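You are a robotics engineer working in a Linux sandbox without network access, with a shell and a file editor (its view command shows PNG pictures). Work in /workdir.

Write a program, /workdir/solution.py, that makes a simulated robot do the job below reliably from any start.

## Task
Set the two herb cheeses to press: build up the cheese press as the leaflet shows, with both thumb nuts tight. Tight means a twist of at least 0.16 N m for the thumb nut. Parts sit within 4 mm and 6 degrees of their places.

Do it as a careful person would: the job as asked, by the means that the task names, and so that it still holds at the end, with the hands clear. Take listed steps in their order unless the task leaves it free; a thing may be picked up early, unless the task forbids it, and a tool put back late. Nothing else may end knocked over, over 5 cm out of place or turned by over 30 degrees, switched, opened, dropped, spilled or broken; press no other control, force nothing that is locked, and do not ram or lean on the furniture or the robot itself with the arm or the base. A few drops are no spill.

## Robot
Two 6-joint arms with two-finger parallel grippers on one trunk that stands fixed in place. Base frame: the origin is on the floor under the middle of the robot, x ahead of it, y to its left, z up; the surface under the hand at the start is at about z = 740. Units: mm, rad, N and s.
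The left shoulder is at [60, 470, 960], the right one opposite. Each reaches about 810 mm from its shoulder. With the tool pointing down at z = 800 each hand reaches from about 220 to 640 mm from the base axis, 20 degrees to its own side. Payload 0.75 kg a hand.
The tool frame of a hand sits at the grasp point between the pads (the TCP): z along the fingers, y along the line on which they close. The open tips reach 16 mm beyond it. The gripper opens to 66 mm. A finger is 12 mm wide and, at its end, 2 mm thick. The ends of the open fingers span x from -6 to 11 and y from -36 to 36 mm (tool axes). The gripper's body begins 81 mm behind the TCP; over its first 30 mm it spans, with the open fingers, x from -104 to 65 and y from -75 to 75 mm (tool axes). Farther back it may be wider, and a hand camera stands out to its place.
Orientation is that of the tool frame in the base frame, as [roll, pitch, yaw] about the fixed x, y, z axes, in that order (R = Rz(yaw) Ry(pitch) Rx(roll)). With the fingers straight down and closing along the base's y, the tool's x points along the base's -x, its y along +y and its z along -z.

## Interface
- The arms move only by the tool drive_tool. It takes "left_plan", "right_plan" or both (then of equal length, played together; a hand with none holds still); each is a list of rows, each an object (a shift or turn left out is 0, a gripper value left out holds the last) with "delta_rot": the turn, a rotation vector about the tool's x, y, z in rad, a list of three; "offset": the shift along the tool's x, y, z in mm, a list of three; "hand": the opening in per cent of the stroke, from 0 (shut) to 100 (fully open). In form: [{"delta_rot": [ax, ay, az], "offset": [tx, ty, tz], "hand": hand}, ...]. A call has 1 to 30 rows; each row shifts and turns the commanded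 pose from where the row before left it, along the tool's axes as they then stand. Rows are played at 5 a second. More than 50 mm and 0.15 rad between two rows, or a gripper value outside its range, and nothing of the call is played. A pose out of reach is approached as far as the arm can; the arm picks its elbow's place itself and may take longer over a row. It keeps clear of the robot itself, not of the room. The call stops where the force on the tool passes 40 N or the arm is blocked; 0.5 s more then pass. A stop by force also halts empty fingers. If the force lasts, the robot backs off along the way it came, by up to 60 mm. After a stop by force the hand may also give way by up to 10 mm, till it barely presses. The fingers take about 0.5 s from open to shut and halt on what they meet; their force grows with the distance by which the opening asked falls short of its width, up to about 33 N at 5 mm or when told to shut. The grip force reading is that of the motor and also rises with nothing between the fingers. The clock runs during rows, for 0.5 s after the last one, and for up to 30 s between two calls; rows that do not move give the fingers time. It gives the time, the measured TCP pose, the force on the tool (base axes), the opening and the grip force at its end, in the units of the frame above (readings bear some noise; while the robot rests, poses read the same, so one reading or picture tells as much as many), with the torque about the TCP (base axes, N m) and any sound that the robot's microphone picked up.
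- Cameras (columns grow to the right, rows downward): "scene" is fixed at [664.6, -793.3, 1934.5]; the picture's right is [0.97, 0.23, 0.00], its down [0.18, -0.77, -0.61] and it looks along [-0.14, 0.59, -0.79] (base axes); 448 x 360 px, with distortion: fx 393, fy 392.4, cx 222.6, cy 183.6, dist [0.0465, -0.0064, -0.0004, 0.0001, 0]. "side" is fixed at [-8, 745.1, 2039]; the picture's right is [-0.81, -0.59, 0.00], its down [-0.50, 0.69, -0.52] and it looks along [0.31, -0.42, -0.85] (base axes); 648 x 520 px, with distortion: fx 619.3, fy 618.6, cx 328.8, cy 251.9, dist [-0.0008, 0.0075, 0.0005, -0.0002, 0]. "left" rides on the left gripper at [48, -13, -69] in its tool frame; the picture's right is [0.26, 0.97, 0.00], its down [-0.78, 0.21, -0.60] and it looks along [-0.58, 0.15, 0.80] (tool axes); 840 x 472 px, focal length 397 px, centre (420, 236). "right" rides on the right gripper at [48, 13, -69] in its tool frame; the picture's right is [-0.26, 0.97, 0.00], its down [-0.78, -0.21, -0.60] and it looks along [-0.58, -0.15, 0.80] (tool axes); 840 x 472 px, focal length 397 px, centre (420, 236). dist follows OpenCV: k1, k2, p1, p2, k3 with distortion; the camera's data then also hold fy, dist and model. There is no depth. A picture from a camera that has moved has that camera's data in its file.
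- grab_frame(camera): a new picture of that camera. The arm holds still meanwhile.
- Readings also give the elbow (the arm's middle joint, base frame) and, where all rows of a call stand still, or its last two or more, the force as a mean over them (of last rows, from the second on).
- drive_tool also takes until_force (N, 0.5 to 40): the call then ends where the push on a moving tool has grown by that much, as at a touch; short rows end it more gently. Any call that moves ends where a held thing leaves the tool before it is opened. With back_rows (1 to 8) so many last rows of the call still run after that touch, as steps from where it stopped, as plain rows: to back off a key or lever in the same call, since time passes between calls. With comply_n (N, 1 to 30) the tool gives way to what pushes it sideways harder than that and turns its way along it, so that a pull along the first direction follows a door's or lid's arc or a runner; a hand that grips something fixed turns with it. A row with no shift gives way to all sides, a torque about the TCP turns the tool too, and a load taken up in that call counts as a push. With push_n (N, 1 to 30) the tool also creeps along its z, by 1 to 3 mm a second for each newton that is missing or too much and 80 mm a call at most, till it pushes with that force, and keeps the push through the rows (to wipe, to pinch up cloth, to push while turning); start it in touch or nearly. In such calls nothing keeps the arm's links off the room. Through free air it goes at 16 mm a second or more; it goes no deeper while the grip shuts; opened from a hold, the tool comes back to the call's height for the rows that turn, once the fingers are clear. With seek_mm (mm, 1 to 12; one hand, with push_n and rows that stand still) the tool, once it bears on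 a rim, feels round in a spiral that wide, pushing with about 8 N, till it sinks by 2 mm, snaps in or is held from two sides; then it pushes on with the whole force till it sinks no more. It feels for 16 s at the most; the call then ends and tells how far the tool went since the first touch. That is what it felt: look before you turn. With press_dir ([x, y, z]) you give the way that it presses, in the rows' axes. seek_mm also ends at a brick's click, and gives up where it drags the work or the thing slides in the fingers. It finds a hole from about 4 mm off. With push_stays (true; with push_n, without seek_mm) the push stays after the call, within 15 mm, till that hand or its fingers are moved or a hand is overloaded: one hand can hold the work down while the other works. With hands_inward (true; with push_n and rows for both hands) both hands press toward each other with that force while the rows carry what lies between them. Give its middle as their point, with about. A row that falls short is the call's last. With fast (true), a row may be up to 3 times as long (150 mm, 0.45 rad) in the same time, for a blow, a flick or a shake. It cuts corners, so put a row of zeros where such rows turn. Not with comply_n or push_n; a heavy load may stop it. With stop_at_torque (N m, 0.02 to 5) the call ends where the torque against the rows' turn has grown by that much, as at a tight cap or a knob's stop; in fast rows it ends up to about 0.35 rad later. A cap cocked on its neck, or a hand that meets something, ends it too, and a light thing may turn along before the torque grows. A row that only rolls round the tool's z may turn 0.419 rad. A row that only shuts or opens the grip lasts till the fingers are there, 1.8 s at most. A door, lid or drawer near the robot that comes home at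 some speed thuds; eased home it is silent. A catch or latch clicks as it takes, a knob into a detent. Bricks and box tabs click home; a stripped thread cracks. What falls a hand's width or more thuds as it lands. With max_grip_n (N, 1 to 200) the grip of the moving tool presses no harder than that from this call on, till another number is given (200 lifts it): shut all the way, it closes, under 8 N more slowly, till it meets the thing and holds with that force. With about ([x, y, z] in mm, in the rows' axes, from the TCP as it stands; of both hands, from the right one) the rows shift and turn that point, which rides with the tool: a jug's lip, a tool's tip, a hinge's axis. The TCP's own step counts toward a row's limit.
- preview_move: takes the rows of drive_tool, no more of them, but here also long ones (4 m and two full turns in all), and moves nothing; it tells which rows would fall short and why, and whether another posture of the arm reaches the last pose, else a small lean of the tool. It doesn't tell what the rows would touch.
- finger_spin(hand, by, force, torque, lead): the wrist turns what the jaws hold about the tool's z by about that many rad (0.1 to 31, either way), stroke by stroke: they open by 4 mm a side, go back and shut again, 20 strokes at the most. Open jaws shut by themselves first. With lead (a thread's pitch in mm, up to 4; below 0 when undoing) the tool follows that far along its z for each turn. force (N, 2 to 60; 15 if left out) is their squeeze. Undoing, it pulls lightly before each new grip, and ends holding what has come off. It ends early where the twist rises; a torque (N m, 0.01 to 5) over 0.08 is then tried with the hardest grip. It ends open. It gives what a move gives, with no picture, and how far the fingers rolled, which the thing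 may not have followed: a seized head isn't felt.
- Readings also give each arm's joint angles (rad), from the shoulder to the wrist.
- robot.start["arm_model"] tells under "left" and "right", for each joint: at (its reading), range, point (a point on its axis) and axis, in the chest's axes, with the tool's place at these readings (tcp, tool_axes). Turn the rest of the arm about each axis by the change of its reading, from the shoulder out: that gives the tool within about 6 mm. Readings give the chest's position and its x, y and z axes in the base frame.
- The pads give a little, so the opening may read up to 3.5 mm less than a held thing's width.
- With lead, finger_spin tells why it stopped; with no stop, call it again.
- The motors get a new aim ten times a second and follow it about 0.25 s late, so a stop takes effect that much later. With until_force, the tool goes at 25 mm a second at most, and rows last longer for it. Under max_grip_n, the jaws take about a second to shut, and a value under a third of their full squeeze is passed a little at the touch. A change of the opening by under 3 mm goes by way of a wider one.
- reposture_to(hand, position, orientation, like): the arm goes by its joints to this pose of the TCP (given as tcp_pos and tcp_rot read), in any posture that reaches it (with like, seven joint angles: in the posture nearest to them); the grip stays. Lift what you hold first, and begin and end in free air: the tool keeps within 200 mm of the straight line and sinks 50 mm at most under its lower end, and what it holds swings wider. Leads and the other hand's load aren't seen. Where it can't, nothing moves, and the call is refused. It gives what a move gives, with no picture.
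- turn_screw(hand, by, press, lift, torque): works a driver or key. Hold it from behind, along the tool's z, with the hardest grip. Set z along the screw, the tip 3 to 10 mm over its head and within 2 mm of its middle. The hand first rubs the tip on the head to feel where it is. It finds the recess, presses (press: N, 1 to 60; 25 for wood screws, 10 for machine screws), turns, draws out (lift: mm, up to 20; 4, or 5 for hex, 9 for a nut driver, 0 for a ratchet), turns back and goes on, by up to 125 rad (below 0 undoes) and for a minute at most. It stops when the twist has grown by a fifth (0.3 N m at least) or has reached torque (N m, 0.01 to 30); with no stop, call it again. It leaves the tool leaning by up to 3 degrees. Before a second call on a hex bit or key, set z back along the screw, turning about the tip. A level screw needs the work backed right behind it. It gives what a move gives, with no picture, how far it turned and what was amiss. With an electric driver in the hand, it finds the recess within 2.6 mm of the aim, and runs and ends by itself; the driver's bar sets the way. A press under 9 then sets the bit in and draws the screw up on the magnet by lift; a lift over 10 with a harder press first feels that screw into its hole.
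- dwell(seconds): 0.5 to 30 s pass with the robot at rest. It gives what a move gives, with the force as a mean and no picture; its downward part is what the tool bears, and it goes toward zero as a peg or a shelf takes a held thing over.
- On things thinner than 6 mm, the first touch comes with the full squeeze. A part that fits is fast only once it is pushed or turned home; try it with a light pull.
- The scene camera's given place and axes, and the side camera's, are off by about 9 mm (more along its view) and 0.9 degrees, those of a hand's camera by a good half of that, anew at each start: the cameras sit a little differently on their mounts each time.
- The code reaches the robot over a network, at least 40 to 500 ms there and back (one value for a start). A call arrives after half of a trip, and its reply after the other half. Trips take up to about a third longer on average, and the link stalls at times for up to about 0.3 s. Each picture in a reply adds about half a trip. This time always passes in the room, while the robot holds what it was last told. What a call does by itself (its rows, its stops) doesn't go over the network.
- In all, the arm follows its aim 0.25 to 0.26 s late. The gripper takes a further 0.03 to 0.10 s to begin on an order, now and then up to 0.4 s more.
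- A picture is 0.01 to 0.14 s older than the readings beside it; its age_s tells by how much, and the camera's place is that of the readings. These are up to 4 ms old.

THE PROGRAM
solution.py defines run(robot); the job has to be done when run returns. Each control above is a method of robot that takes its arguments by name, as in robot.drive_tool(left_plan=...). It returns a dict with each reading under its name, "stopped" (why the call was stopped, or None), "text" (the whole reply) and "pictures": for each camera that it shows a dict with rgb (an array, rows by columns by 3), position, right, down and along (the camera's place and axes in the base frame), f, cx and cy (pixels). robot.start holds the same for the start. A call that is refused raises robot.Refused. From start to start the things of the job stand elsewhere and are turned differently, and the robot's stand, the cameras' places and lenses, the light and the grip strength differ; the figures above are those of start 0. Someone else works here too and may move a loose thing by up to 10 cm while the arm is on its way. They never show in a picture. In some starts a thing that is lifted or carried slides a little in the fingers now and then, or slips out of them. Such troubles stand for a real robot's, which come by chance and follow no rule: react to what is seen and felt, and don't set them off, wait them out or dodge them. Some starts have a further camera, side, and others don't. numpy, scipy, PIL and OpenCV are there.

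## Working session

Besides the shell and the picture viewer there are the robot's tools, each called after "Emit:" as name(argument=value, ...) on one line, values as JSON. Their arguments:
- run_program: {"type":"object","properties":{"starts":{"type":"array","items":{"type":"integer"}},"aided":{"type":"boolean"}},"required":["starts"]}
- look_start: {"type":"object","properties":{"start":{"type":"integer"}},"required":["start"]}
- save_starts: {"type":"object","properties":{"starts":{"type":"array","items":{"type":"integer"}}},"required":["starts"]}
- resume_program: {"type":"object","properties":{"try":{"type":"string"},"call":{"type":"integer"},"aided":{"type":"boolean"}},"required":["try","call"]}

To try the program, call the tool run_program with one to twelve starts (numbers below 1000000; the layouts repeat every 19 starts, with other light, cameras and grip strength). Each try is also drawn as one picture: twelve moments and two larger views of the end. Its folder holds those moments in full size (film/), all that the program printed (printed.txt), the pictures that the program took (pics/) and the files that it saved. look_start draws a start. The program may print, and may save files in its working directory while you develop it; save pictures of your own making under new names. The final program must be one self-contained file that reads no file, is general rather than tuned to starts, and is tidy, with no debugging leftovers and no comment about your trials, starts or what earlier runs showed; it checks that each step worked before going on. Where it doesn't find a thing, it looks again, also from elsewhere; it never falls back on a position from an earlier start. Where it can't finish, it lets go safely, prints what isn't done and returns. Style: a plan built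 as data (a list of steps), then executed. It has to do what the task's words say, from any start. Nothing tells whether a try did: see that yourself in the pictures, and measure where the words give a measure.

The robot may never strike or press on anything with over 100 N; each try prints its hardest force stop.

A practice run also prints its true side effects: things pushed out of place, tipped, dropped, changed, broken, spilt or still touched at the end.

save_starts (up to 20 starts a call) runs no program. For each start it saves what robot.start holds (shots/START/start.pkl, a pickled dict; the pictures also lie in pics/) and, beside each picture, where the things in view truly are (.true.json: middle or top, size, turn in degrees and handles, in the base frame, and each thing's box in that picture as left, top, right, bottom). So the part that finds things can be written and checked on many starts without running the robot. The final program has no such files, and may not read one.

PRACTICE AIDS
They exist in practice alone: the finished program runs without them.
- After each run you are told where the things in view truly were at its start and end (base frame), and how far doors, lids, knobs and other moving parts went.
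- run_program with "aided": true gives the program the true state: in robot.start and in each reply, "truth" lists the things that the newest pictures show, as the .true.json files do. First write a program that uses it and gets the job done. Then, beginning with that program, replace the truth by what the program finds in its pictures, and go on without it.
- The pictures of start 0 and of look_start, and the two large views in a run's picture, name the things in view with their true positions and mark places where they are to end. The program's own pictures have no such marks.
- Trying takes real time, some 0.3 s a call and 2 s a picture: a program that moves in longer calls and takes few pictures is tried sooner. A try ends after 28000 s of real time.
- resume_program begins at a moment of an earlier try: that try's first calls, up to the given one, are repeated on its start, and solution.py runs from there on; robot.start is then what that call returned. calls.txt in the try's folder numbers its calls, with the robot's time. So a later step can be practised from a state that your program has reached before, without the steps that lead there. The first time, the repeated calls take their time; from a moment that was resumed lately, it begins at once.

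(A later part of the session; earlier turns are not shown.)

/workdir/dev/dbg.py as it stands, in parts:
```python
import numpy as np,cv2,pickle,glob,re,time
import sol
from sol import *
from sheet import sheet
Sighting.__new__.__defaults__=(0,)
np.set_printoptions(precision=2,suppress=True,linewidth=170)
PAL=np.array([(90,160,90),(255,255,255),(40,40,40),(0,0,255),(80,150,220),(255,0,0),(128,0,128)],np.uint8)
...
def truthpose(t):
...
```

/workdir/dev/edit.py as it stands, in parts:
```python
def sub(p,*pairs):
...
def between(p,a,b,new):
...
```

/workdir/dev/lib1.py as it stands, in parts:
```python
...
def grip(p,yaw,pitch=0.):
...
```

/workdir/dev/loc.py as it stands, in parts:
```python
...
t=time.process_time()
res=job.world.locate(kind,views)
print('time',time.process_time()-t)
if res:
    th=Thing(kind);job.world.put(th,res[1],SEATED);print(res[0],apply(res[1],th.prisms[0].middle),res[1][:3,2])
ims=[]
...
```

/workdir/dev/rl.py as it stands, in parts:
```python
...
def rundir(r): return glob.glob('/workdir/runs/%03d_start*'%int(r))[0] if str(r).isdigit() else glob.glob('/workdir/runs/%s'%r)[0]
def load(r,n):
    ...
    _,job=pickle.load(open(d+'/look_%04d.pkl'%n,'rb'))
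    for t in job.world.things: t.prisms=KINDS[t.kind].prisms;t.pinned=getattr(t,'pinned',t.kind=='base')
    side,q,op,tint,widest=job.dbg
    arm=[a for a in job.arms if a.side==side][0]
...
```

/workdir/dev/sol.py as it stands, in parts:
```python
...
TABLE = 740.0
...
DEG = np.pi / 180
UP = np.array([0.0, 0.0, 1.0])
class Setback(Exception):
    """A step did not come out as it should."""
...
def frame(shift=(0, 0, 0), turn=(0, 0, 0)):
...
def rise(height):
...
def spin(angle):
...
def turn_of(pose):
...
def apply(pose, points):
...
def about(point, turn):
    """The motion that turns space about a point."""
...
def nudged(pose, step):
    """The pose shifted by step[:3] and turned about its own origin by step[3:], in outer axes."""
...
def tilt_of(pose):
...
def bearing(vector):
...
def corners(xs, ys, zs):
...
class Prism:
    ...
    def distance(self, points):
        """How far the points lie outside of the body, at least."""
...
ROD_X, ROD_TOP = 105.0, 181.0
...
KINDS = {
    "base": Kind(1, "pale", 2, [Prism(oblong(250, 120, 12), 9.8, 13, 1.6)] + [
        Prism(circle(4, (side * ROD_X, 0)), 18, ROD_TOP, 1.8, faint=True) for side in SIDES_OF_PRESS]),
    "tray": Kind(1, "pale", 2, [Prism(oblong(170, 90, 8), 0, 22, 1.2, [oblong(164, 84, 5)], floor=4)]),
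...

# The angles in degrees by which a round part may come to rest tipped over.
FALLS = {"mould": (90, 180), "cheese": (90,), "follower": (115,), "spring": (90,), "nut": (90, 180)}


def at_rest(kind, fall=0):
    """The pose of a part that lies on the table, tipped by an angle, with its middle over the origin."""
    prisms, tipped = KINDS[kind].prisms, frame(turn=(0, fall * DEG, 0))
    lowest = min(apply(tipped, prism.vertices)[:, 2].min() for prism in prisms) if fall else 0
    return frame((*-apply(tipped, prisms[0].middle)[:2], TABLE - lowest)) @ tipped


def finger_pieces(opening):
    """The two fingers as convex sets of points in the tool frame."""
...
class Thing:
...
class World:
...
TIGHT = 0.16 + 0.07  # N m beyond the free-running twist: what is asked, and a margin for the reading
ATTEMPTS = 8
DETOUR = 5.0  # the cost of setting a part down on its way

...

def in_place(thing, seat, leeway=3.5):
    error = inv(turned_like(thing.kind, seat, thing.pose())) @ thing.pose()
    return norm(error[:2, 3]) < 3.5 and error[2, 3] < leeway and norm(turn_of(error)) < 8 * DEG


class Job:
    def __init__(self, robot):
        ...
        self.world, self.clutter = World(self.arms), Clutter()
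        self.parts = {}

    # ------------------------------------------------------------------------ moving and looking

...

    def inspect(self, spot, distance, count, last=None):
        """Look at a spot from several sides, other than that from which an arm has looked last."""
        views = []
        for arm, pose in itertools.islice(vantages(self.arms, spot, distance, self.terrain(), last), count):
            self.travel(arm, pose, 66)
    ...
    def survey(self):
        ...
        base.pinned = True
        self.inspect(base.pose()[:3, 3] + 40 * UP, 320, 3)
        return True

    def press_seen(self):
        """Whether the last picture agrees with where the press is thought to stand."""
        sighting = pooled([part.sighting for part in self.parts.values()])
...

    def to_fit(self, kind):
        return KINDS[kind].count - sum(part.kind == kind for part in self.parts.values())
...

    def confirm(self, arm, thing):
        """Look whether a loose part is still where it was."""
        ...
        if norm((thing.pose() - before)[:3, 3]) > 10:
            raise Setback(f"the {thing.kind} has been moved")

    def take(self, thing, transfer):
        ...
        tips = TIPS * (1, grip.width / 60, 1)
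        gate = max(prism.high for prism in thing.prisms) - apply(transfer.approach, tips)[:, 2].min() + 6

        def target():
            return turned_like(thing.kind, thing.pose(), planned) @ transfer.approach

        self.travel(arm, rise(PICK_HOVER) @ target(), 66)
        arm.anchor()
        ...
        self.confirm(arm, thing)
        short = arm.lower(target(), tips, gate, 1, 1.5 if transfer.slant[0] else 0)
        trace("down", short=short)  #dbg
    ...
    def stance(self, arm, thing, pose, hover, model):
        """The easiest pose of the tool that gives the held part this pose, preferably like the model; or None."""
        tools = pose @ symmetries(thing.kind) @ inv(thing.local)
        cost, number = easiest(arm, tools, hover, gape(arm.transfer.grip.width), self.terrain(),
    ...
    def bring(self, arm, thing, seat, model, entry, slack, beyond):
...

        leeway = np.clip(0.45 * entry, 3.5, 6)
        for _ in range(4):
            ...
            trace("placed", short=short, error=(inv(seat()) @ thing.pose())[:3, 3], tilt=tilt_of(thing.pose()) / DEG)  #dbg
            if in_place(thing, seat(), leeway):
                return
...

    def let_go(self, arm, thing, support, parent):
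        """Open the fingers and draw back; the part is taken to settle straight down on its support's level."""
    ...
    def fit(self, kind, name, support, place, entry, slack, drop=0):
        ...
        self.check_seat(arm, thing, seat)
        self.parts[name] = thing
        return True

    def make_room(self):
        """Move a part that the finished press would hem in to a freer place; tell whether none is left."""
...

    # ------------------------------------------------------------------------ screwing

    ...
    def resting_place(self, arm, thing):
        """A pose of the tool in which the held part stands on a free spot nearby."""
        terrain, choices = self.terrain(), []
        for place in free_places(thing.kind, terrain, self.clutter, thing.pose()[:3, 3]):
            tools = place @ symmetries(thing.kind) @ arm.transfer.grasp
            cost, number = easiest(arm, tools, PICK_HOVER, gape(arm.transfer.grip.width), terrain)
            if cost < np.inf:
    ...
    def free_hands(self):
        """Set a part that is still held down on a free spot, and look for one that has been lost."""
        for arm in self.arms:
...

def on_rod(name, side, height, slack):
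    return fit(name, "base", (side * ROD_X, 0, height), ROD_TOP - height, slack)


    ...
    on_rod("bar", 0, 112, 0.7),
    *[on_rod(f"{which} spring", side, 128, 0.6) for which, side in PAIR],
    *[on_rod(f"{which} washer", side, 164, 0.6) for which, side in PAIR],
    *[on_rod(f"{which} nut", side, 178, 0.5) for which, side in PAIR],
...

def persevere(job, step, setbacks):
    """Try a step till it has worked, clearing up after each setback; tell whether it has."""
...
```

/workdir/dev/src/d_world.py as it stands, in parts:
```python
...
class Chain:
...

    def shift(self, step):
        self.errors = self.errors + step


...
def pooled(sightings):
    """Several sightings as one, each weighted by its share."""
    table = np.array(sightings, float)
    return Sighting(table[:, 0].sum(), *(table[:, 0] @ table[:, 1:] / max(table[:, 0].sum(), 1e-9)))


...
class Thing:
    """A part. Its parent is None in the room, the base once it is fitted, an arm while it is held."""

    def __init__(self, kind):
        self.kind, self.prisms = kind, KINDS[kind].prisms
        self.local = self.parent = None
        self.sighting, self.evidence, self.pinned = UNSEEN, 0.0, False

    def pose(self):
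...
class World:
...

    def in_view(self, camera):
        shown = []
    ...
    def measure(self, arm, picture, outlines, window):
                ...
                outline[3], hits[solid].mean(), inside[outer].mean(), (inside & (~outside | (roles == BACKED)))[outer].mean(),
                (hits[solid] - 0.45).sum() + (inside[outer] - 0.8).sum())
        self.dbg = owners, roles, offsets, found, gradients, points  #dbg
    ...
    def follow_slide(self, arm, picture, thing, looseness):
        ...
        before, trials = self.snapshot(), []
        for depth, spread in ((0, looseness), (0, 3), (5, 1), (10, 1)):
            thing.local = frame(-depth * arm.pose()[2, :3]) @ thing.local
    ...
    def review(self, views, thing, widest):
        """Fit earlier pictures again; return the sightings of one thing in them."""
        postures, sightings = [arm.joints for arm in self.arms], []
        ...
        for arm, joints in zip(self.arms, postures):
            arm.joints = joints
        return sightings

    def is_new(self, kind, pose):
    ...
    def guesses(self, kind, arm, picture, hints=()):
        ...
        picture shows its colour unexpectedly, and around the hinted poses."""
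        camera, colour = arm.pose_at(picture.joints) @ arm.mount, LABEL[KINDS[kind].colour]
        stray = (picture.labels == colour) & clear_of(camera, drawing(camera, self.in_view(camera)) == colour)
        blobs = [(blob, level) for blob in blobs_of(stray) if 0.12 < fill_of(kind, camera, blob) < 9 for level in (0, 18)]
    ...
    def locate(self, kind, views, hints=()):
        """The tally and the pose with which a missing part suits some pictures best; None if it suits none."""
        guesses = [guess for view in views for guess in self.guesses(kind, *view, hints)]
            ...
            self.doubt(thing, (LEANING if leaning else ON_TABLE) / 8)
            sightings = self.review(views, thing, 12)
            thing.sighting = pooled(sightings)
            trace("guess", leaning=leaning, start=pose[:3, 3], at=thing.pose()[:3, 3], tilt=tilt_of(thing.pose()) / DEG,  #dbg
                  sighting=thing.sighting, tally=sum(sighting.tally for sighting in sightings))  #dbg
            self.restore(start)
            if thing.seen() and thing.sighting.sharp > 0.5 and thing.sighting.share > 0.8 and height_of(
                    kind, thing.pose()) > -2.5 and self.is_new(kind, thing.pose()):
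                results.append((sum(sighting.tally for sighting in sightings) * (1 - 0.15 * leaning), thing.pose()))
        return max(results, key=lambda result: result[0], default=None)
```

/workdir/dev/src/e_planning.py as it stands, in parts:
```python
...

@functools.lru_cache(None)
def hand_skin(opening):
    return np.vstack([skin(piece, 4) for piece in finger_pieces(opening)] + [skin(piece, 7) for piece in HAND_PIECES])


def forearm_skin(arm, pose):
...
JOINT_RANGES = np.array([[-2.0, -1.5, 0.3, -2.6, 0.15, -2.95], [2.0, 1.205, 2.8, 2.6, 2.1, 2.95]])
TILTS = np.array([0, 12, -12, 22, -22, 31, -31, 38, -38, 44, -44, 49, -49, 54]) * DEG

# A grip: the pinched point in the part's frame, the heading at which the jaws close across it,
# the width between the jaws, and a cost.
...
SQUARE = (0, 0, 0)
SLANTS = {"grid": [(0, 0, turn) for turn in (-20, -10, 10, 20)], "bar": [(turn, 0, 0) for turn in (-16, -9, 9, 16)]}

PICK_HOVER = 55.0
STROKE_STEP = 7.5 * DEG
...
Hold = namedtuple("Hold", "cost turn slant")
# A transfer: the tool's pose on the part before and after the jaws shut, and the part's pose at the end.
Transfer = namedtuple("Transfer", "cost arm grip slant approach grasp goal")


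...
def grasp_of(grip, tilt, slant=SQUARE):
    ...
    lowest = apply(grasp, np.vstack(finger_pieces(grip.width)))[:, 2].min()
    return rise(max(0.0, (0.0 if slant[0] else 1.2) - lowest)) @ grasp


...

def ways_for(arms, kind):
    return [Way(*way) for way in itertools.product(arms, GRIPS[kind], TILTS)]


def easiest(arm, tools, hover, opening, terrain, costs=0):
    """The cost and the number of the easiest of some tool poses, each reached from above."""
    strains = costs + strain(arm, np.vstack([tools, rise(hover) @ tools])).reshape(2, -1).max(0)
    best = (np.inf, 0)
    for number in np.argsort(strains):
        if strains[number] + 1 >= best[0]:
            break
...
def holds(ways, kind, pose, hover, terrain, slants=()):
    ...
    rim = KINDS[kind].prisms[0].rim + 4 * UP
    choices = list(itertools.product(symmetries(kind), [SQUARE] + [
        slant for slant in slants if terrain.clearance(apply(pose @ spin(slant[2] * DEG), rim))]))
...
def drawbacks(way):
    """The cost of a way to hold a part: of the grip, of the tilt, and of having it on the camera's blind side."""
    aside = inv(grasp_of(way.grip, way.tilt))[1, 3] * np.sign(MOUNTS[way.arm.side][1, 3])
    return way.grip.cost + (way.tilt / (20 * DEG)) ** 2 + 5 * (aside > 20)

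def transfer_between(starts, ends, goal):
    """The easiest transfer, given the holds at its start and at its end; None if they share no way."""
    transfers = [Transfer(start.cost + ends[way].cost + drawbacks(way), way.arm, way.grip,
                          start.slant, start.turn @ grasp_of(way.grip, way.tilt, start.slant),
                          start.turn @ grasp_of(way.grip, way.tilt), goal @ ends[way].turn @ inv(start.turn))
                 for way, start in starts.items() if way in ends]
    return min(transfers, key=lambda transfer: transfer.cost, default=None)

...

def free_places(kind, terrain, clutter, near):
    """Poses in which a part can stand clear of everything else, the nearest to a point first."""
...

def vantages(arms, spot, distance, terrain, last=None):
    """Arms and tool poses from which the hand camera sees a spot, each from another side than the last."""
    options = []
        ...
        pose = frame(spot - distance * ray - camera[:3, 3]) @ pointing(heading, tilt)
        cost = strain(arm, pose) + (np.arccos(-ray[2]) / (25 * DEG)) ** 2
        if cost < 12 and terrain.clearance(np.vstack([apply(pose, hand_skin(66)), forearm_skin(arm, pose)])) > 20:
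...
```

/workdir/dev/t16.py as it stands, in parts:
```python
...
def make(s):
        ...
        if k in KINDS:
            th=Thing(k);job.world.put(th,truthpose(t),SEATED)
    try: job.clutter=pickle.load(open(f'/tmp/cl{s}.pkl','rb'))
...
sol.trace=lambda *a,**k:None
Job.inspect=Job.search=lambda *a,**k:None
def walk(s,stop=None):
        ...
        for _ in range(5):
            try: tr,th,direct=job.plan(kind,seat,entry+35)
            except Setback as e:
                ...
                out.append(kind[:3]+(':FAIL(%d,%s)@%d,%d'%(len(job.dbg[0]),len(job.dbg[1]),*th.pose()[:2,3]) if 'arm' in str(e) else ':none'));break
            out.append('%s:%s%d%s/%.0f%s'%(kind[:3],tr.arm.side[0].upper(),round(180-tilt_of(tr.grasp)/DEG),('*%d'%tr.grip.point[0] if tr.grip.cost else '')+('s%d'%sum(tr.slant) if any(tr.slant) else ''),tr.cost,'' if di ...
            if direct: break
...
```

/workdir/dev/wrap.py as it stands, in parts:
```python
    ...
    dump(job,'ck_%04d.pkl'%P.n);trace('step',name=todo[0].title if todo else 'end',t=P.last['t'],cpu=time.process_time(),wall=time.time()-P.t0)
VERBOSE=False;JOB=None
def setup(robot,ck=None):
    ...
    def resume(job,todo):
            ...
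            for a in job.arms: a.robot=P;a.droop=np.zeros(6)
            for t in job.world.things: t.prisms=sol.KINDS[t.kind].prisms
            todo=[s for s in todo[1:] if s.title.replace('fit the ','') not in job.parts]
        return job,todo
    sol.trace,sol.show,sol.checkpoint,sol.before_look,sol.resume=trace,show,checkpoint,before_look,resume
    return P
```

```bash
cd /workdir/dev; cat edit.py; cp -r src src_bak4; cat > e1.py <<'E'
from edit import *
# ---- shapes
sub('b_shapes',
('''# The angles in degrees by which a round part may come to rest tipped over.
FALLS = {"mould": (90, 180), "cheese": (90,), "follower": (115,), "spring": (90,), "nut": (90, 180)}
''','''# The angles in degrees by which a round part may come to rest tipped over, and the parts with like ends.
FALLS = {"mould": (90, 180), "cheese": (90,), "follower": (115,), "spring": (90,), "nut": (90, 180)}
REVERSIBLE = ("cheese", "spring")
'''),
('''def finger_pieces(opening):''','''def settled(kind, pose):
    """The pose in which a part comes to rest when it is let go just above the table."""
    fall = min((0, *FALLS.get(kind, ())), key=lambda fall: abs(fall * DEG - tilt_of(pose)))
    middle = apply(pose, KINDS[kind].prisms[0].middle)
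    return frame(middle * (1, 1, 0), UP * bearing(pose[:2, 2 if fall % 180 else 0])) @ at_rest(kind, fall)


def tipped(pose):
    return tilt_of(pose) > 45 * DEG


def finger_pieces(opening):'''),
('''    prisms, tipped = KINDS[kind].prisms, frame(turn=(0, fall * DEG, 0))
    lowest = min(apply(tipped, prism.vertices)[:, 2].min() for prism in prisms) if fall else 0
    return frame((*-apply(tipped, prisms[0].middle)[:2], TABLE - lowest)) @ tipped
''','''    prisms, turn = KINDS[kind].prisms, frame(turn=(0, fall * DEG, 0))
    lowest = min(apply(turn, prism.vertices)[:, 2].min() for prism in prisms) if fall else 0
    return frame((*-apply(turn, prisms[0].middle)[:2], TABLE - lowest)) @ turn
'''))
# ---- world
sub('d_world',
('''    table = np.array(sightings, float)
    return Sighting(table[:, 0].sum(), *(table[:, 0] @ table[:, 1:] / max(table[:, 0].sum(), 1e-9)))
''','''    table = np.array([UNSEEN, *sightings], float)
    totals = table.sum(0)
    return Sighting(totals[0], *(table[:, 0] @ table[:, 1:-1] / max(totals[0], 1e-9)), totals[-1])
'''),
('''    """A part. Its parent is None in the room, the base once it is fitted, an arm while it is held."""
''','''    """A part. Its parent is None in the room, the base once it is fitted, an arm while it is held.
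    It is sure once it has been made out from several sides; a pinned one is never struck off."""
'''),
('''        self.sighting, self.evidence, self.pinned = UNSEEN, 0.0, False
''','''        self.sighting, self.evidence, self.sure, self.pinned = UNSEEN, 0.0, False, False
'''),
('''    def shift(self, step):
        self.local = nudged(self.local, step)
''','''    def middle(self):
        return apply(self.pose(), self.prisms[0].middle)

    def shift(self, step):
        self.local = nudged(self.local, step)
'''),
('''    def in_view(self, camera):''','''    def dismiss(self, colour):
        """Strike off the things of a colour that are not sure."""
        for thing in [thing for thing in self.things if KINDS[thing.kind].colour == colour and not thing.sure]:
            self.drop(thing)

    def in_view(self, camera):'''),
('(hits[solid] - 0.45).sum()','(hits[solid] - 0.6).sum()'),
('''        """Fit earlier pictures again; return the sightings of one thing in them."""''','''        """Fit earlier pictures again, and pool the sightings of one thing in them."""'''),
('''            arm.joints = joints
        return sightings
''','''            arm.joints = joints
        thing.sighting = pooled(sightings)
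'''),
('''        camera, colour = arm.pose_at(picture.joints) @ arm.mount, LABEL[KINDS[kind].colour]
''','''        self.dismiss(KINDS[kind].colour)
        camera, colour = arm.pose_at(picture.joints) @ arm.mount, LABEL[KINDS[kind].colour]
'''),
('''        """The tally and the pose with which a missing part suits some pictures best; None if it suits none."""''',
 '''        """A missing part in the pose that suits some pictures best, not yet entered; None if no pose does."""'''))
between('d_world','            sightings = self.review(views, thing, 12)','@@END@@','''            self.review(views, thing, 12)
            trace("guess", leaning=leaning, start=pose[:3, 3], at=thing.middle(), axis=thing.pose()[:3, 2], sighting=thing.sighting)  #dbg
            self.restore(start)
            share, sharp, coloured, _, tally = thing.sighting
            if share > 0.8 and sharp > 0.5 and coloured > 0.6 and height_of(kind, thing.pose()) > -2.5 and self.is_new(
                    kind, thing.pose()):
                results.append((tally - leaning * (5 + 0.1 * abs(tally)), thing))
        return max(results, key=lambda result: result[0], default=(0, None))[1]
''') if False else None
s=open('src/d_world.py').read()
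i=s.index('            sightings = self.review(views, thing, 12)')
s=s[:i]+'''            self.review(views, thing, 12)
            trace("guess", leaning=leaning, start=pose[:3, 3], at=thing.middle(), axis=thing.pose()[:3, 2], sighting=thing.sighting)  #dbg
            self.restore(start)
            share, sharp, coloured, _, tally = thing.sighting
            plausible = height_of(kind, thing.pose()) > -2.5 and self.is_new(kind, thing.pose())
            if plausible and share > 0.8 and sharp > 0.5 and coloured > 0.6:
                results.append((tally - leaning * (5 + 0.1 * abs(tally)), thing))
        return max(results, key=lambda result: result[0], default=(0, None))[1]
'''
s=s.replace("(0, 3), (5, 1), (10, 1)):","(0, 3), (5, 1), (10, 1), (15, 1)):")
open('src/d_world.py','w').write(s)
# ---- planning
sub('e_planning',
('''TILTS = np.array([0, 12, -12, 22, -22, 31, -31, 38, -38, 44, -44, 49, -49, 54]) * DEG
''','''TILTS = np.array([0, 12, -12, 22, -22, 31, -31, 38, -38, 44, -44, 49, -49, 54]) * DEG
STEEP_TILTS = np.outer([60, 68, 78, 90, 105, 120, 135], (1, -1)).ravel() * DEG  # for a part that has fallen over
'''),
('''SLANTS = {"grid": [(0, 0, turn) for turn in (-20, -10, 10, 20)], "bar": [(turn, 0, 0) for turn in (-16, -9, 9, 16)]}
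''','''SLANTS = {"grid": [(0, 0, turn) for turn in (-20, -10, 10, 20)],
          "bar": [(roll, 0, turn) for roll in (-16, -9, 9, 16) for turn in (-12, 0, 12)]}
'''),
('''# A transfer: the tool's pose on the part before and after the jaws shut, and the part's pose at the end.
Transfer = namedtuple("Transfer", "cost arm grip slant approach grasp goal")
''','''# A transfer: the tool's pose on the part as it lies, and on the part once that is held; the part's pose at the end.
Transfer = namedtuple("Transfer", "cost arm grip tilt slant approach grasp goal")
'''),
('''    return rise(max(0.0, (0.0 if slant[0] else 1.2) - lowest)) @ grasp
''','''    return grasp if tilt in STEEP_TILTS else rise(max(0.0, (0.0 if slant[0] else 1.2) - lowest)) @ grasp
'''),
('''@functools.lru_cache(None)
def symmetries(kind):
    count = KINDS[kind].turns or 24
    return np.array([spin(2 * np.pi * number / count) for number in range(count)])
''','''def symmetries(kind, pose):
    """The turns that leave a part looking the same; if it lies on its side, those that keep the jaws level."""
    lying = abs(pose[2, 2]) < 0.7
    count = 2 if lying else KINDS[kind].turns or 24
    turns = np.array([spin(2 * np.pi * number / count) for number in range(count)])
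    if lying and kind in REVERSIBLE:
        return np.vstack([turns, about(KINDS[kind].prisms[0].middle, (0, np.pi, 0)) @ turns])
    return turns
'''),
('''def ways_for(arms, kind):
    return [Way(*way) for way in itertools.product(arms, GRIPS[kind], TILTS)]
''','''def ways_for(arms, kind, fallen=False):
    return [Way(*way) for way in itertools.product(arms, GRIPS[kind], [*TILTS, *STEEP_TILTS] if fallen else TILTS)]
'''),
('''    strains = costs + strain(arm, np.vstack([tools, rise(hover) @ tools])).reshape(2, -1).max(0)
''','''    strains = costs + strain(arm, np.vstack([tools, rise(hover) @ tools])).reshape(2, -1).max(0)
    strains += 0.5 * (np.arccos(np.clip(-tools[:, 2, 2], -1, 1)) / (20 * DEG)) ** 2
    strains[(tools[:, 2, :3] @ np.vstack(HAND_PIECES).T).min(1) + tools[:, 2, 3] < TABLE] = np.inf
'''),
('itertools.product(symmetries(kind), [SQUARE]','itertools.product(symmetries(kind, pose), [SQUARE]'),
('''    """The cost of a way to hold a part: of the grip, of the tilt, and of having it on the camera's blind side."""''',
 '''    """The cost of a way to hold a part: of the grip, and of having the part on the camera's blind side."""'''),
('way.grip.cost + (way.tilt / (20 * DEG)) ** 2 + 5 * (aside > 20)','way.grip.cost + 5 * (aside > 20)'),
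('''    transfers = [Transfer(start.cost + ends[way].cost + drawbacks(way), way.arm, way.grip,
                          start.slant, start.turn @ grasp_of(way.grip, way.tilt, start.slant),
                          start.turn @ grasp_of(way.grip, way.tilt), goal @ ends[way].turn @ inv(start.turn))
                 for way, start in starts.items() if way in ends]
''','''    transfers = [Transfer(start.cost + ends[way].cost + drawbacks(way), *way, start.slant,
                          start.turn @ grasp_of(way.grip, way.tilt, start.slant), grasp_of(way.grip, way.tilt),
                          goal @ ends[way].turn)
                 for way, start in starts.items() if way in ends]
'''),
('def vantages(arms, spot, distance, terrain, last=None):\n    """Arms and tool poses from which the hand camera sees a spot, each from another side than the last."""',
 'def vantages(arms, spot, distance, terrain, last=None, slope=0.0):\n    """Arms and tool poses from which the hand camera sees a spot, each from another side than the last.\n    The slope is the wanted angle between the view and the vertical."""'),
('(np.arccos(-ray[2]) / (25 * DEG)) ** 2','((np.arccos(-ray[2]) - slope) / (25 * DEG)) ** 2'))
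between('e_planning','def free_places(','def vantages(','''def free_places(kind, fallen, terrain, clutter, near):
    """Poses in which a part can stand clear of everything else, the nearest to a point first; after
    these, for a fallen part, the poses in which it can lie."""
    room = cv2.morphologyEx(clutter.as_map(clutter.bare), cv2.MORPH_CLOSE, disc(30)) & ~terrain.taken
    room = cv2.distanceTransform(room, cv2.DIST_L2, 5) * CELL
    spots = corners(np.arange(260, 640, 30), np.arange(-600, 601, 30), (0,))
    for fall in (0, FALLS[kind][0]) if fallen else (0,):
        rest, places = at_rest(kind, fall), []
        footprint = np.vstack([apply(rest, KINDS[kind].prisms[0].vertices) * share for share in (1, 0.5, 0)])
        for spot, heading in itertools.product(spots, range(12 if fall else 6 if KINDS[kind].turns else 1)):
            pose = frame(spot, (0, 0, heading * np.pi / 6))
            space = room[tuple(cells_of(apply(pose, footprint)).T)].min()
            if space > 14:
                places.append((norm(spot[:2] - near[:2]) - 4 * min(space, 45), len(places), pose @ rest))
        yield from (pose for _, _, pose in sorted(places))


''')
E
python e1.py; grep -n "def between" -A6 edit.py; grep -n "def free_places" -B3 -A22 src/e_planning.py | tail -8
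```

```text
def sub(p,*pairs):
    p='/workdir/dev/src/'+p if '/' not in p else p
    s=open(p).read()
    for a,b in pairs:
        assert s.count(a)==1,(p,a,s.count(a))
        s=s.replace(a,b)
    open(p,'w').write(s)
def between(p,a,b,new):
    p='/workdir/dev/src/'+p if '/' not in p else p
    s=open(p).read();assert s.count(a)==1,(a,s.count(a))
    i=s.index(a);j=s.index(b,i+1) if b else len(s)
    open(p,'w').write(s[:i]+new+s[j:])
8:def between(p,a,b,new):
9-    p='/workdir/dev/src/'+p if '/' not in p else p
10-    s=open(p).read();assert s.count(a)==1,(a,s.count(a))
11-    i=s.index(a);j=s.index(b,i+1) if b else len(s)
12-    open(p,'w').write(s[:i]+new+s[j:])
276-def vantages(arms, spot, distance, terrain, last=None):
277-    """Arms and tool poses from which the hand camera sees a spot, each from another side than the last."""
278-    options = []
279-    for arm, heading, tilt in itertools.product(arms, np.arange(16) * np.pi / 8, np.radians([-25, -10, 5, 20, 35])):
280-        camera = pointing(heading, tilt) @ arm.mount
281-        ray = unit(rays_of(camera, np.array([[CENTRE[0], 125]]))[0])
282-        pose = frame(spot - distance * ray - camera[:3, 3]) @ pointing(heading, tilt)
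283-        cost = strain(arm, pose) + (np.arccos(-ray[2]) / (25 * DEG)) ** 2Traceback (most recent call last):
  File "/workdir/dev/e1.py", line 3, in <module>
    sub('b_shapes',
    ~~~^^^^^^^^^^^^
    ('''# The angles in degrees by which a round part may come to rest tipped over.
    ^^^^^^^^^^^^^^^^^^^^^^^^^^^^^^^^^^^^^^^^^^^^^^^^^^^^^^^^^^^^^^^^^^^^^^^^^^^^^^^
    ...<22 lines>...
        return frame((*-apply(turn, prisms[0].middle)[:2], TABLE - lowest)) @ turn
        ^^^^^^^^^^^^^^^^^^^^^^^^^^^^^^^^^^^^^^^^^^^^^^^^^^^^^^^^^^^^^^^^^^^^^^^^^^
    '''))
    ^^^^^
  File "/workdir/dev/edit.py", line 3, in sub
    s=open(p).read()
      ~~~~^^^
FileNotFoundError: [Errno 2] No such file or directory: '/workdir/dev/src/b_shapes'
```

```bash
cd /workdir/dev; sed -i "s#p='/workdir/dev/src/'+p if '/' not in p else p#p='/workdir/dev/src/'+p+'.py'*(p[-3:]!='.py') if '/' not in p else p#" edit.py; python e1.py; cat > e2.py <<'E'
from edit import *
sub('g_job',
('ATTEMPTS = 8\n','ATTEMPTS, REPEATS = 12, 5  # tries at a step in all, and with the same setback\n'),
('''def in_place(thing, seat, leeway=3.5):
    error = inv(turned_like(thing.kind, seat, thing.pose())) @ thing.pose()
    return norm(error[:2, 3]) < 3.5 and error[2, 3] < leeway and norm(turn_of(error)) < 8 * DEG
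''','''def engaged(thing, seat, leeway):
    """Whether a held part is far enough into its seat to be let go."""
    error = inv(turned_like(thing.kind, seat, thing.pose())) @ thing.pose()
    return norm(error[:2, 3]) < 3.5 and error[2, 3] < leeway and norm(turn_of(error)) < 8 * DEG


def in_place(thing, seat):
    rim, pose = KINDS[thing.kind].prisms[0].rim, thing.pose()
    return norm(apply(pose, rim) - apply(turned_like(thing.kind, seat, pose), rim), axis=1).max() < 4.5
'''),
('''        self.parts = {}

''','''        self.parts, self.last_seen, self.tried = {}, {}, []

'''),
('''    def inspect(self, spot, distance, count, last=None):''','''    def inspect(self, spot, distance, count, last=None, slope=0.0):'''),
('vantages(self.arms, spot, distance, self.terrain(), last), count)','vantages(self.arms, spot, distance, self.terrain(), last, slope), count)'),
('''        self.inspect(base.pose()[:3, 3] + 40 * UP, 320, 3)
''','''        self.inspect(base.pose()[:3, 3] + 40 * UP, 320, 3)
        for name, kind in KINDS.items():
            for thing in self.world.loose(name)[:kind.count]:
                thing.sure = True
'''))
between('g_job','    def to_fit(self, kind):','    def confirm(self','''    def examine(self, kind, spot, hints):
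        """Look at a spot from several sides for a missing part, which may lie any way up."""
        return self.world.locate(kind, self.inspect(spot, 320, 3, slope=30 * DEG), hints)

    def leads(self, kind, hints):
        """Spots worth examining for a missing part: first the obvious ones, then what shows from afar."""
        yield from [thing.middle() for thing in self.world.loose(kind) if not thing.sure]
        yield from [self.last_seen.pop(kind)] if kind in self.last_seen else []
        yield from [hint[:3, 3] for hint in hints]
        for arm, view in itertools.product(self.arms, VIEWS):
            self.travel(arm, view_pose(arm, *view), 66)
            guesses = self.world.guesses(kind, *self.look(arm))
            yield from [apply(pose, KINDS[kind].prisms[0].middle) for score, pose in guesses if score > 0.72]

    def gather(self, kind, hints=()):
        """The parts of a kind that are still to be fitted; look about till all are accounted for."""
        wanted = KINDS[kind].count - sum(part.kind == kind for part in self.parts.values())
        leads, examined = self.leads(kind, hints), []
        while len(things := [thing for thing in self.world.loose(kind) if thing.sure]) < wanted:
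            spot = next(leads, None)
            if spot is None:
                raise Setback(f"a {kind} is nowhere to be seen")
            if all(norm((spot - other)[:2]) > 45 for other in examined):
                examined.append(spot)
                found = self.examine(kind, spot, hints)
                if found and norm((found.middle() - spot)[:2]) > 70:
                    found = self.examine(kind, found.middle(), hints)
                trace("examined", spot=spot, found=found and found.middle(), axis=found and found.pose()[:3, 2])  #dbg
                if found:
                    found.sure, found.evidence = True, 2.0
                    self.world.put(found, found.pose(), 2 * SEATED, pivot=found.middle())
        return things

    def lose(self, thing):
        """Strike a part off, and note where to look for it."""
        self.last_seen[thing.kind] = np.r_[thing.middle()[:2], TABLE + 10]
        if thing in self.world.things:
            self.world.drop(thing)

    # ------------------------------------------------------------------------ picking and placing

    def relay(self, thing, starts, ends, goal, terrain):
        """The cost of the easiest way to the goal by way of a place on the table, and its first transfer.
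        A part that is laid on its side there may yet be stood up on another place."""
        kind, relays = thing.kind, []
        standing = dict.fromkeys(ways_for(self.arms, kind), Hold(2 * DETOUR, np.eye(4), SQUARE))
        for place in free_places(kind, tipped(thing.pose()), terrain, self.clutter, goal[:3, 3]):
            onward = {**standing, **ends} if tipped(place) else ends
            first = transfer_between(starts, holds(starts, kind, place, PICK_HOVER, terrain), place)
            second = first and transfer_between(holds(onward, kind, place, PICK_HOVER, terrain), onward, goal)
            if second:
                relays.append((first.cost + second.cost + DETOUR, first))
            if len(relays) == 8 or not (starts and ends):
                break
        return min(relays, key=lambda relay: relay[0], default=(np.inf, None))

    def pick_ups(self, thing, ways, terrain):
        """The holds on a loose part, with a surcharge on ways like those that have not worked."""
        starts = holds(ways, thing.kind, thing.pose(), PICK_HOVER, terrain, SLANTS.get(thing.kind, ()))
        return {way: hold._replace(cost=hold.cost + 2 * sum(
            way.arm is other.arm and abs(way.tilt - other.tilt) < 15 * DEG for other in self.tried))
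            for way, hold in starts.items()}

    def plan(self, things, goal, hover):
        """How to take one of these parts, which one, and whether it goes straight to the goal.
        A part that lies on the press is in the way, and so comes first."""
        base, kind, plans = self.parts["base"], things[0].kind, []
        things = [thing for thing in things if base.prisms[0].distance(
            apply(inv(base.pose()), thing.middle()) * (1, 1, 0)) < 15] or things
        ways = ways_for(self.arms, kind, any(tipped(thing.pose()) for thing in things))
        ends = holds(ways, kind, goal, hover, self.terrain(things[0]))
        for thing in things:
            terrain = self.terrain(thing)
            starts = self.pick_ups(thing, ways, terrain)
            self.dbg = ends, starts  #dbg
            transfer = transfer_between({way: hold for way, hold in starts.items() if not hold.slant[0]}, ends, goal)
            plans.append((transfer.cost if transfer else np.inf, transfer, thing, True))
            if min(plan[0] for plan in plans) > 3 * DETOUR:
                plans.append((*self.relay(thing, starts, ends, goal, terrain), thing, False))
        cost, *plan = min(plans, key=lambda plan: plan[0])
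        if cost == np.inf:
            self.lose(things[0])
            raise Setback(f"no arm can bring the {kind} to its place")
        return plan

''')
sub('g_job',
('''        gate = max(prism.high for prism in thing.prisms) - apply(transfer.approach, tips)[:, 2].min() + 6

        def target():
            return turned_like(thing.kind, thing.pose(), planned) @ transfer.approach

''','''        top = max(apply(planned, prism.vertices)[:, 2].max() for prism in thing.prisms)
        gate = top - apply(planned @ transfer.approach, tips)[:, 2].min() + 6

        def target():
            return turned_like(thing.kind, thing.pose(), planned) @ transfer.approach

        self.tried.append(transfer)
'''),
('''            raise Setback(f"the {thing.kind} has been moved")''','''            thing.sure = False
            raise Setback(f"the {thing.kind} has been moved")'''),
('pose @ symmetries(thing.kind) @ inv(thing.local)','pose @ symmetries(thing.kind, pose) @ inv(thing.local)'),
('leeway = np.clip(0.45 * entry, 3.5, 6)','leeway = 6 if entry > 14 else 3'),
('if in_place(thing, seat(), leeway):','if engaged(thing, seat(), leeway):'))
between('g_job','    def let_go(self','    # ------------------------------------------------------------------------ screwing','''    def let_go(self, arm, thing, rest, parent):
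        """Open the fingers and draw back; the part is taken to come to rest in the given pose."""
        arm.relax()
        arm.open_to(roomy_gape(arm.transfer.grip.width, arm.pose(), self.terrain()))
        self.world.put(thing, rest, SEATED, parent)
        self.tried.clear() if parent else None
        arm.lift(30)
        self.move(arm, within_reach(arm, rise(45) @ arm.pose()), 66)

    def set_down(self, arm, thing, tool):
        """Lower the held part on to the table, where it would rest if the tool had this pose."""
        self.travel(arm, rise(35) @ tool)
        self.check_hold(arm, thing, 1)
        level = self.stance(arm, thing, tool @ inv(arm.transfer.grasp), 35, tool)
        if level is not None:
            tool = level
        tool = rise(-height_of(thing.kind, tool @ thing.local)) @ tool
        self.travel(arm, rise(25) @ tool)
        short = arm.lower(tool, TIPS, 10, 3, 3)
        trace("set", short=short, level=level is not None)  #dbg
        self.let_go(arm, thing, settled(thing.kind, thing.pose()), None)
        self.world.doubt(thing, SHIFTED / 3)
        self.look(arm, 26)

    def appraise(self, thing, views, start):
        """How well a part suits some pictures, starting from the state before they were taken in."""
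        state = self.world.snapshot()
        self.world.restore(start)
        self.world.review(views, thing, 12)
        self.world.restore(state)
        return thing.sighting

    def check_seat(self, arm, thing, seat, entry):
        """Look at a fitted part from several sides. It counts as seated unless it is not there, or a
        pose outside of its place suits the pictures clearly better."""
        start, spot = self.world.snapshot(), thing.middle()
        views = [self.look(arm), *self.inspect(spot, 260, 1, arm)]
        trace("seat", sighting=self.appraise(thing, views, start), error=(inv(seat()) @ thing.pose())[:3, 3])  #dbg
        if self.appraise(thing, views, start).sharp > 0.64 and in_place(thing, seat()):
            return
        views += self.inspect(spot, 260, 2, views[-1][0], 30 * DEG)
        hoped, state = self.appraise(thing, views, start), self.world.snapshot()
        self.world.drop(thing)
        rival = None if thing.kind == "cheese" else self.world.locate(thing.kind, views, [seat(), seat() @ rise(entry)])
        self.world.restore(state)
        trace("doubt", hoped=hoped, rival=rival and rival.sighting, error=rival and (inv(seat()) @ rival.pose())[:3, 3])  #dbg
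        if rival and not in_place(rival, seat()) and norm(rival.middle() - spot) < 80 and (
                rival.sighting.sharp > hoped.sharp + 0.1 and rival.sighting.tally > hoped.tally):
            self.world.put(thing, rival.pose(), SEATED)
            raise Setback(f"the {thing.kind} sits askew")
        if hoped.share > 0.2 and (hoped.coloured < 0.5 or hoped.sharp < 0.25):
            self.lose(thing)
            raise Setback(f"the {thing.kind} did not stay in the press")

    def fit(self, kind, name, support, place, entry, slack, drop):
        """Put a part at a place on its support, and tell whether it is there yet. The part begins to
        engage at `entry` above the pose in which it is let go, lined up to within `slack`, and then
        slides down by `drop`."""
        def seat():
            return self.parts[support].pose() @ frame(place)

        things = self.gather(kind, [seat()])
        thing = next((thing for thing in things if in_place(thing, seat())), None)
        if thing:
            self.world.put(thing, thing.pose(), SEATED, self.parts["base"])
        else:
            transfer, thing, direct = self.plan(things, seat() @ rise(drop), entry + 35)
            trace("plan", arm=transfer.arm.side, cost=transfer.cost, direct=direct, tilt=transfer.tilt / DEG,  #dbg
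                  slant=transfer.slant, at=thing.pose()[:3, 3], lie=tilt_of(thing.pose()) / DEG)  #dbg
            arm, tool = transfer.arm, transfer.goal @ transfer.grasp
            self.take(thing, transfer)
            if not direct:
                self.set_down(arm, thing, tool)
                return False
            self.world.doubt(self.parts[support], JOSTLED)
            self.bring(arm, thing, lambda: seat() @ rise(drop), tool, entry, slack, 0 if drop else 3)
            near = inv(seat()) @ thing.pose()
            self.let_go(arm, thing, seat() @ frame(near[:3, 3] * (1, 1, 0), UP * bearing(near[:2, 0])), self.parts["base"])
            if kind == "cheese":
                thing.prisms = SUNK_CHEESE
            self.check_seat(arm, thing, seat, entry)
        self.parts[name] = thing
        return True

    def make_room(self):
        """Move a part that the finished press would hem in to a freer place; tell whether none is left."""
        press = Thing("base")
        press.prisms, press.local = FINISHED_PRESS, self.parts["base"].pose()
        for thing in [thing for kind in ("spring", "washer", "nut") for thing in self.gather(kind)]:
            ways, later = ways_for(self.arms, thing.kind), self.terrain(thing, besides=[press])
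            if not any(hold.cost < 18 for hold in holds(ways, thing.kind, thing.pose(), PICK_HOVER, later).values()):
                goal, starts = press.pose() @ rise(ROD_TOP), self.pick_ups(thing, ways, self.terrain(thing))
                cost, transfer = self.relay(thing, starts, holds(ways, thing.kind, goal, 0, later), goal, later)
                if cost < 30:
                    self.take(thing, transfer)
                    self.set_down(transfer.arm, thing, transfer.goal @ transfer.grasp)
                    return False
        return True

''')
sub('g_job',
('''        self.tried.clear() if parent else None
''',''),
('''        self.parts[name] = thing
        return True
''','''        self.parts[name] = thing
        self.tried.clear()
        return True
'''),
('''        """A pose of the tool in which the held part stands on a free spot nearby."""
        terrain, choices = self.terrain(), []
        for place in free_places(thing.kind, terrain, self.clutter, thing.pose()[:3, 3]):
            tools = place @ symmetries(thing.kind) @ arm.transfer.grasp
''','''        """A pose of the tool in which the held part rests on a free spot nearby."""
        terrain, choices = self.terrain(), []
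        for place in free_places(thing.kind, thing.kind in FALLS, terrain, self.clutter, thing.pose()[:3, 3]):
            tools = place @ symmetries(thing.kind, place) @ arm.transfer.grasp
'''),
('''"""Set a part that is still held down on a free spot, and look for one that has been lost."""''','''"""Set a part that is still held down on a free spot, and strike off one that has been lost."""'''),
('''def on_rod(name, side, height, slack):
    return fit(name, "base", (side * ROD_X, 0, height), ROD_TOP - height, slack)
''','''def on_rod(name, side, height, slack, drop=0):
    return fit(name, "base", (side * ROD_X, 0, height), ROD_TOP - height - drop, slack, drop)
'''),
('side, 128, 0.6)','side, 128, 0.6, drop=2)'),('side, 164, 0.6)','side, 164, 0.6, drop=2)'))
between('g_job','def persevere(',None,'''def persevere(job, step):
    """Try a step till it has worked, clearing up after each setback; tell whether it has."""
    setbacks, upset = [], False
    for _ in range(ATTEMPTS):
        try:
            if upset:
                job.recover()
            upset = False
            if step.action(job, *step.details):
                return True
        except Exception as setback:
            print(f"Setback while trying to {step.title}: {setback}")
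            failed(setback)  #dbg
            setbacks.append(str(setback))
            upset = True
            if setbacks.count(setbacks[-1]) == REPEATS:
                break
    return False


def run(robot):
    job, to_do = Job(robot), list(PLAN)
    job, to_do = resume(job, to_do)  #dbg
    while to_do and persevere(job, to_do[0]):
        to_do.pop(0)
        checkpoint(job, to_do)  #dbg
    if not persevere(job, Step("clear the hands", Job.clear_away, ())):
        print("The hands could not be cleared.")
    print("Not done: " + "; ".join(step.title for step in to_do) if to_do else "The cheeses are set to press.")
''')
sub('/workdir/dev/wrap.py',
("VERBOSE=False","""def failed(e):
    trace('SETBACK',why=str(e))
    if not isinstance(e,sol.Setback): traceback.print_exc(file=LOG);traceback.print_exc(file=sys.stdout,limit=-2)
VERBOSE=False"""),
("sol.trace,sol.show,","sol.failed=failed\n    sol.trace,sol.show,"),
("            for t in job.world.things: t.prisms=sol.KINDS[t.kind].prisms\n","            upgrade(job)\n"),
("import sol\n","import sol\nfrom dbg import upgrade\n"))
s=open('dbg.py').read()
s+='''def upgrade(job):
    if not hasattr(job,'tried'):
        job.tried,job.last_seen=[],{}
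        for t in job.world.things: t.sure=t.parent is not None or t in job.world.loose(t.kind)[:KINDS[t.kind].count]
    for t in job.world.things: t.prisms=SUNK_CHEESE if t.kind=='cheese' and isinstance(t.parent,Thing) else KINDS[t.kind].prisms;t.pinned=getattr(t,'pinned',t.kind=='base')
'''
s=s.replace("Sighting.__new__.__defaults__=(0,)","Sighting.__new__.__defaults__=(0,)\nTransfer.__new__.__defaults__=(0,)")
open('dbg.py','w').write(s)
sub('/workdir/dev/rl.py',("    for t in job.world.things: t.prisms=KINDS[t.kind].prisms;t.pinned=getattr(t,'pinned',t.kind=='base')\n","    upgrade(job)\n"))
E
python e2.py; ./use.sh; python -m pyflakes sol.py 2>&1 | grep -v "undefined name '\(trace\|show\|before_look\|resume\|checkpoint\|failed\)'" | head
```

```text
python3.13: No module named pyflakes
```

```bash
cd /workdir/dev; cat > e3.py <<'E'
from edit import *
sub('g_job',
('''        kind, relays = thing.kind, []
''','''        if not (starts and ends):
            return np.inf, None
        kind, relays = thing.kind, []
'''),
(' or not (starts and ends):',':'),
('''        self.tried.append(transfer)
        self.travel(arm, rise(PICK_HOVER)''','''        self.travel(arm, rise(PICK_HOVER)'''),
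('''        short = arm.lower(target(), tips, gate, 1, 1.5''','''        self.tried.append(transfer)
        short = arm.lower(target(), tips, gate, 1, 1.5'''),
('''        trace("seat", sighting=self.appraise(thing, views, start), error=(inv(seat()) @ thing.pose())[:3, 3])  #dbg
        if self.appraise(thing, views, start).sharp > 0.64 and in_place(thing, seat()):
''','''        hoped = self.appraise(thing, views, start)
        trace("seat", sighting=hoped, error=(inv(seat()) @ thing.pose())[:3, 3])  #dbg
        if hoped.sharp > 0.64 and in_place(thing, seat()):
'''))
sub('/workdir/dev/t16.py',
("job.world.put(th,truthpose(t),SEATED)","job.world.put(th,truthpose(t),SEATED);th.sure=True"),
("Job.inspect=Job.search=lambda *a,**k:None","Job.inspect=Job.lose=lambda *a,**k:None"),
("job.plan(kind,seat,entry+35)","job.plan(job.world.loose(kind),seat,entry+35)"),
("('s%d'%sum(tr.slant) if any(tr.slant) else '')","('s%d,%d'%tr.slant[::2] if any(tr.slant) else '')"))
s=open('loc.py').read()
s=s.replace("job.world.locate(kind,views)","job.world.locate(kind,views,[job.parts['base'].pose()@rise(13)] if kind=='tray' else [])")
s=s.replace("th=Thing(kind);job.world.put(th,res[1],SEATED);print(res[0],apply(res[1],th.prisms[0].middle),res[1][:3,2])","job.world.put(res,res.pose(),SEATED);print(res.middle(),res.pose()[:3,2],bearing(res.pose()[:2,0])/DEG)")
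open('loc.py','w').write(s)
E
python e3.py; ./use.sh; export OMP_NUM_THREADS=1; (timeout 500 python t16.py 0 1 2 3 4 5 6 7 8 9 > t16a.out 2>&1 &) ; timeout 250 python loc.py 032_start9 tray 114 117 120 123 | cut -c1-190; timeout 100 python t40.py | head -8
```

```text
[('whey tray', [386.0, -60.0, 769.0], 9.0, 3)]
[('whey tray', [386.0, -60.0, 769.0], 9.0, 3)]
[('whey tray', [386.0, -60.0, 769.0], 9.0, 3)]
[('whey tray', [386.0, -60.0, 769.0], 9.0, 3)]
guess leaning=False start=[383.29 -60.43 753.12] at=[385.65 -61.18 751.12] axis=[0.00 -0.00 1.00] sighting=(3.54 0.31 0.98 0.98 -185.60)
guess leaning=True start=[383.29 -60.43 753.12] at=[384.02 -60.03 758.94] axis=[-0.08 -0.04 1.00] sighting=(3.59 0.40 1.00 1.00 -104.00)
guess leaning=False start=[398.10 -67.32 753.12] at=[395.18 -66.61 751.06] axis=[-0.00 -0.00 1.00] sighting=(3.58 0.22 1.00 1.00 -270.00)
guess leaning=True start=[398.10 -67.32 753.12] at=[396.85 -66.20 762.60] axis=[-0.05 -0.11 0.99] sighting=(3.86 0.26 1.00 1.00 -243.60)
guess leaning=False start=[775.37 125.39 758.00] at=[796.39 123.42 751.01] axis=[0.00 -0.00 1.00] sighting=(0.98 0.27 0.96 0.34 -33.00)
guess leaning=True start=[775.37 125.39 758.00] at=[782.12 133.99 773.42] axis=[-0.10 -0.26 0.96] sighting=(1.02 0.31 0.98 0.43 -35.40)
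guess leaning=False start=[803.45 158.97 740.00] at=[800.67 153.99 751.01] axis=[-0.00 -0.00 1.00] sighting=(1.02 0.34 0.98 0.39 -25.80)
guess leaning=True start=[803.45 158.97 740.00] at=[805.87 159.18 747.12] axis=[-0.04 -0.23 0.97] sighting=(1.00 0.40 1.00 0.51 -12.40)
guess leaning=False start=[310.08 408.98 758.00] at=[310.08 408.98 751.00] axis=[-0.00 0.00 1.00] sighting=(0.30 0.00 0.54 0.54 -37.40)
guess leaning=True start=[310.08 408.98 758.00] at=[310.08 409.03 769.00] axis=[0.00 0.00 1.00] sighting=(0.25 0.00 0.76 0.56 -26.80)
time 21.760650691
[605.94 -76.4  739.62] 115.16465471537005 [373.34   7.88 739.71] 177.31773733268776
99 15
right (0, 0, 6) 22 27.1 (-16, 0, -12)
right (0, 0, 6) -22 27.7 (16, 0, -12)
right (0, 0, 6) 31 27.6 (-16, 0, -12)
right (-20, 0, 6) 22 25.6 (-16, 0, -12)
right (-20, 0, 6) 31 27.1 (-16, 0, -12)
right (20, 0, 6) -22 26.3 (16, 0, -12)Traceback (most recent call last):
  File "/workdir/dev/t40.py", line 22, in <module>
    tools=th.pose()@symmetries(kind)@grasp_of(way.grip,way.tilt,sl)
                    ~~~~~~~~~~^^^^^^
TypeError: symmetries() missing 1 required positional argument: 'pose'
```

```bash
cd /workdir/dev; export OMP_NUM_THREADS=1; cat > t41.py <<'E'
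from rl import *
job,arm,pic,w=load('032_start9',114)
b=job.parts['base'];print(b.pose()[:3,3],bearing(b.pose()[:2,0])/DEG)
print([(x['name'],x['centre'],x['yaw']) for x in pickle.load(open(rundir('032_start9')+'/tr_0114.pkl','rb')) if 'base' in x['name']])
E
python t41.py;  grep -v -E " (lower|lift|held|hover) " /workdir/runs/032_start9/trace.txt | head -20 | cut -c1-170
```

```text
[383.51 -60.1  740.11] 8.555992396942623
[('cheese press base', [383.0, -60.0, 830.0], 8.0)]
41 SETBACK why=the press's base was not found
86 step name=fit the tray t=270.20 cpu=52.62 wall=308.99
86 plan arm=left cost=5.69 direct=True tilt=0.00 at=[347.45 130.34 740.59]
104 down short=-1.43
105 shut opening=2.10
107 SOUND l=heard: thud
195 SETBACK why=no tray was found
231 SETBACK why=no tray was found
267 SETBACK why=no tray was found
303 SETBACK why=no tray was found
339 SETBACK why=no tray was found
366 SETBACK why=no arm can bring the tray to its place
402 SETBACK why=no tray was found
```

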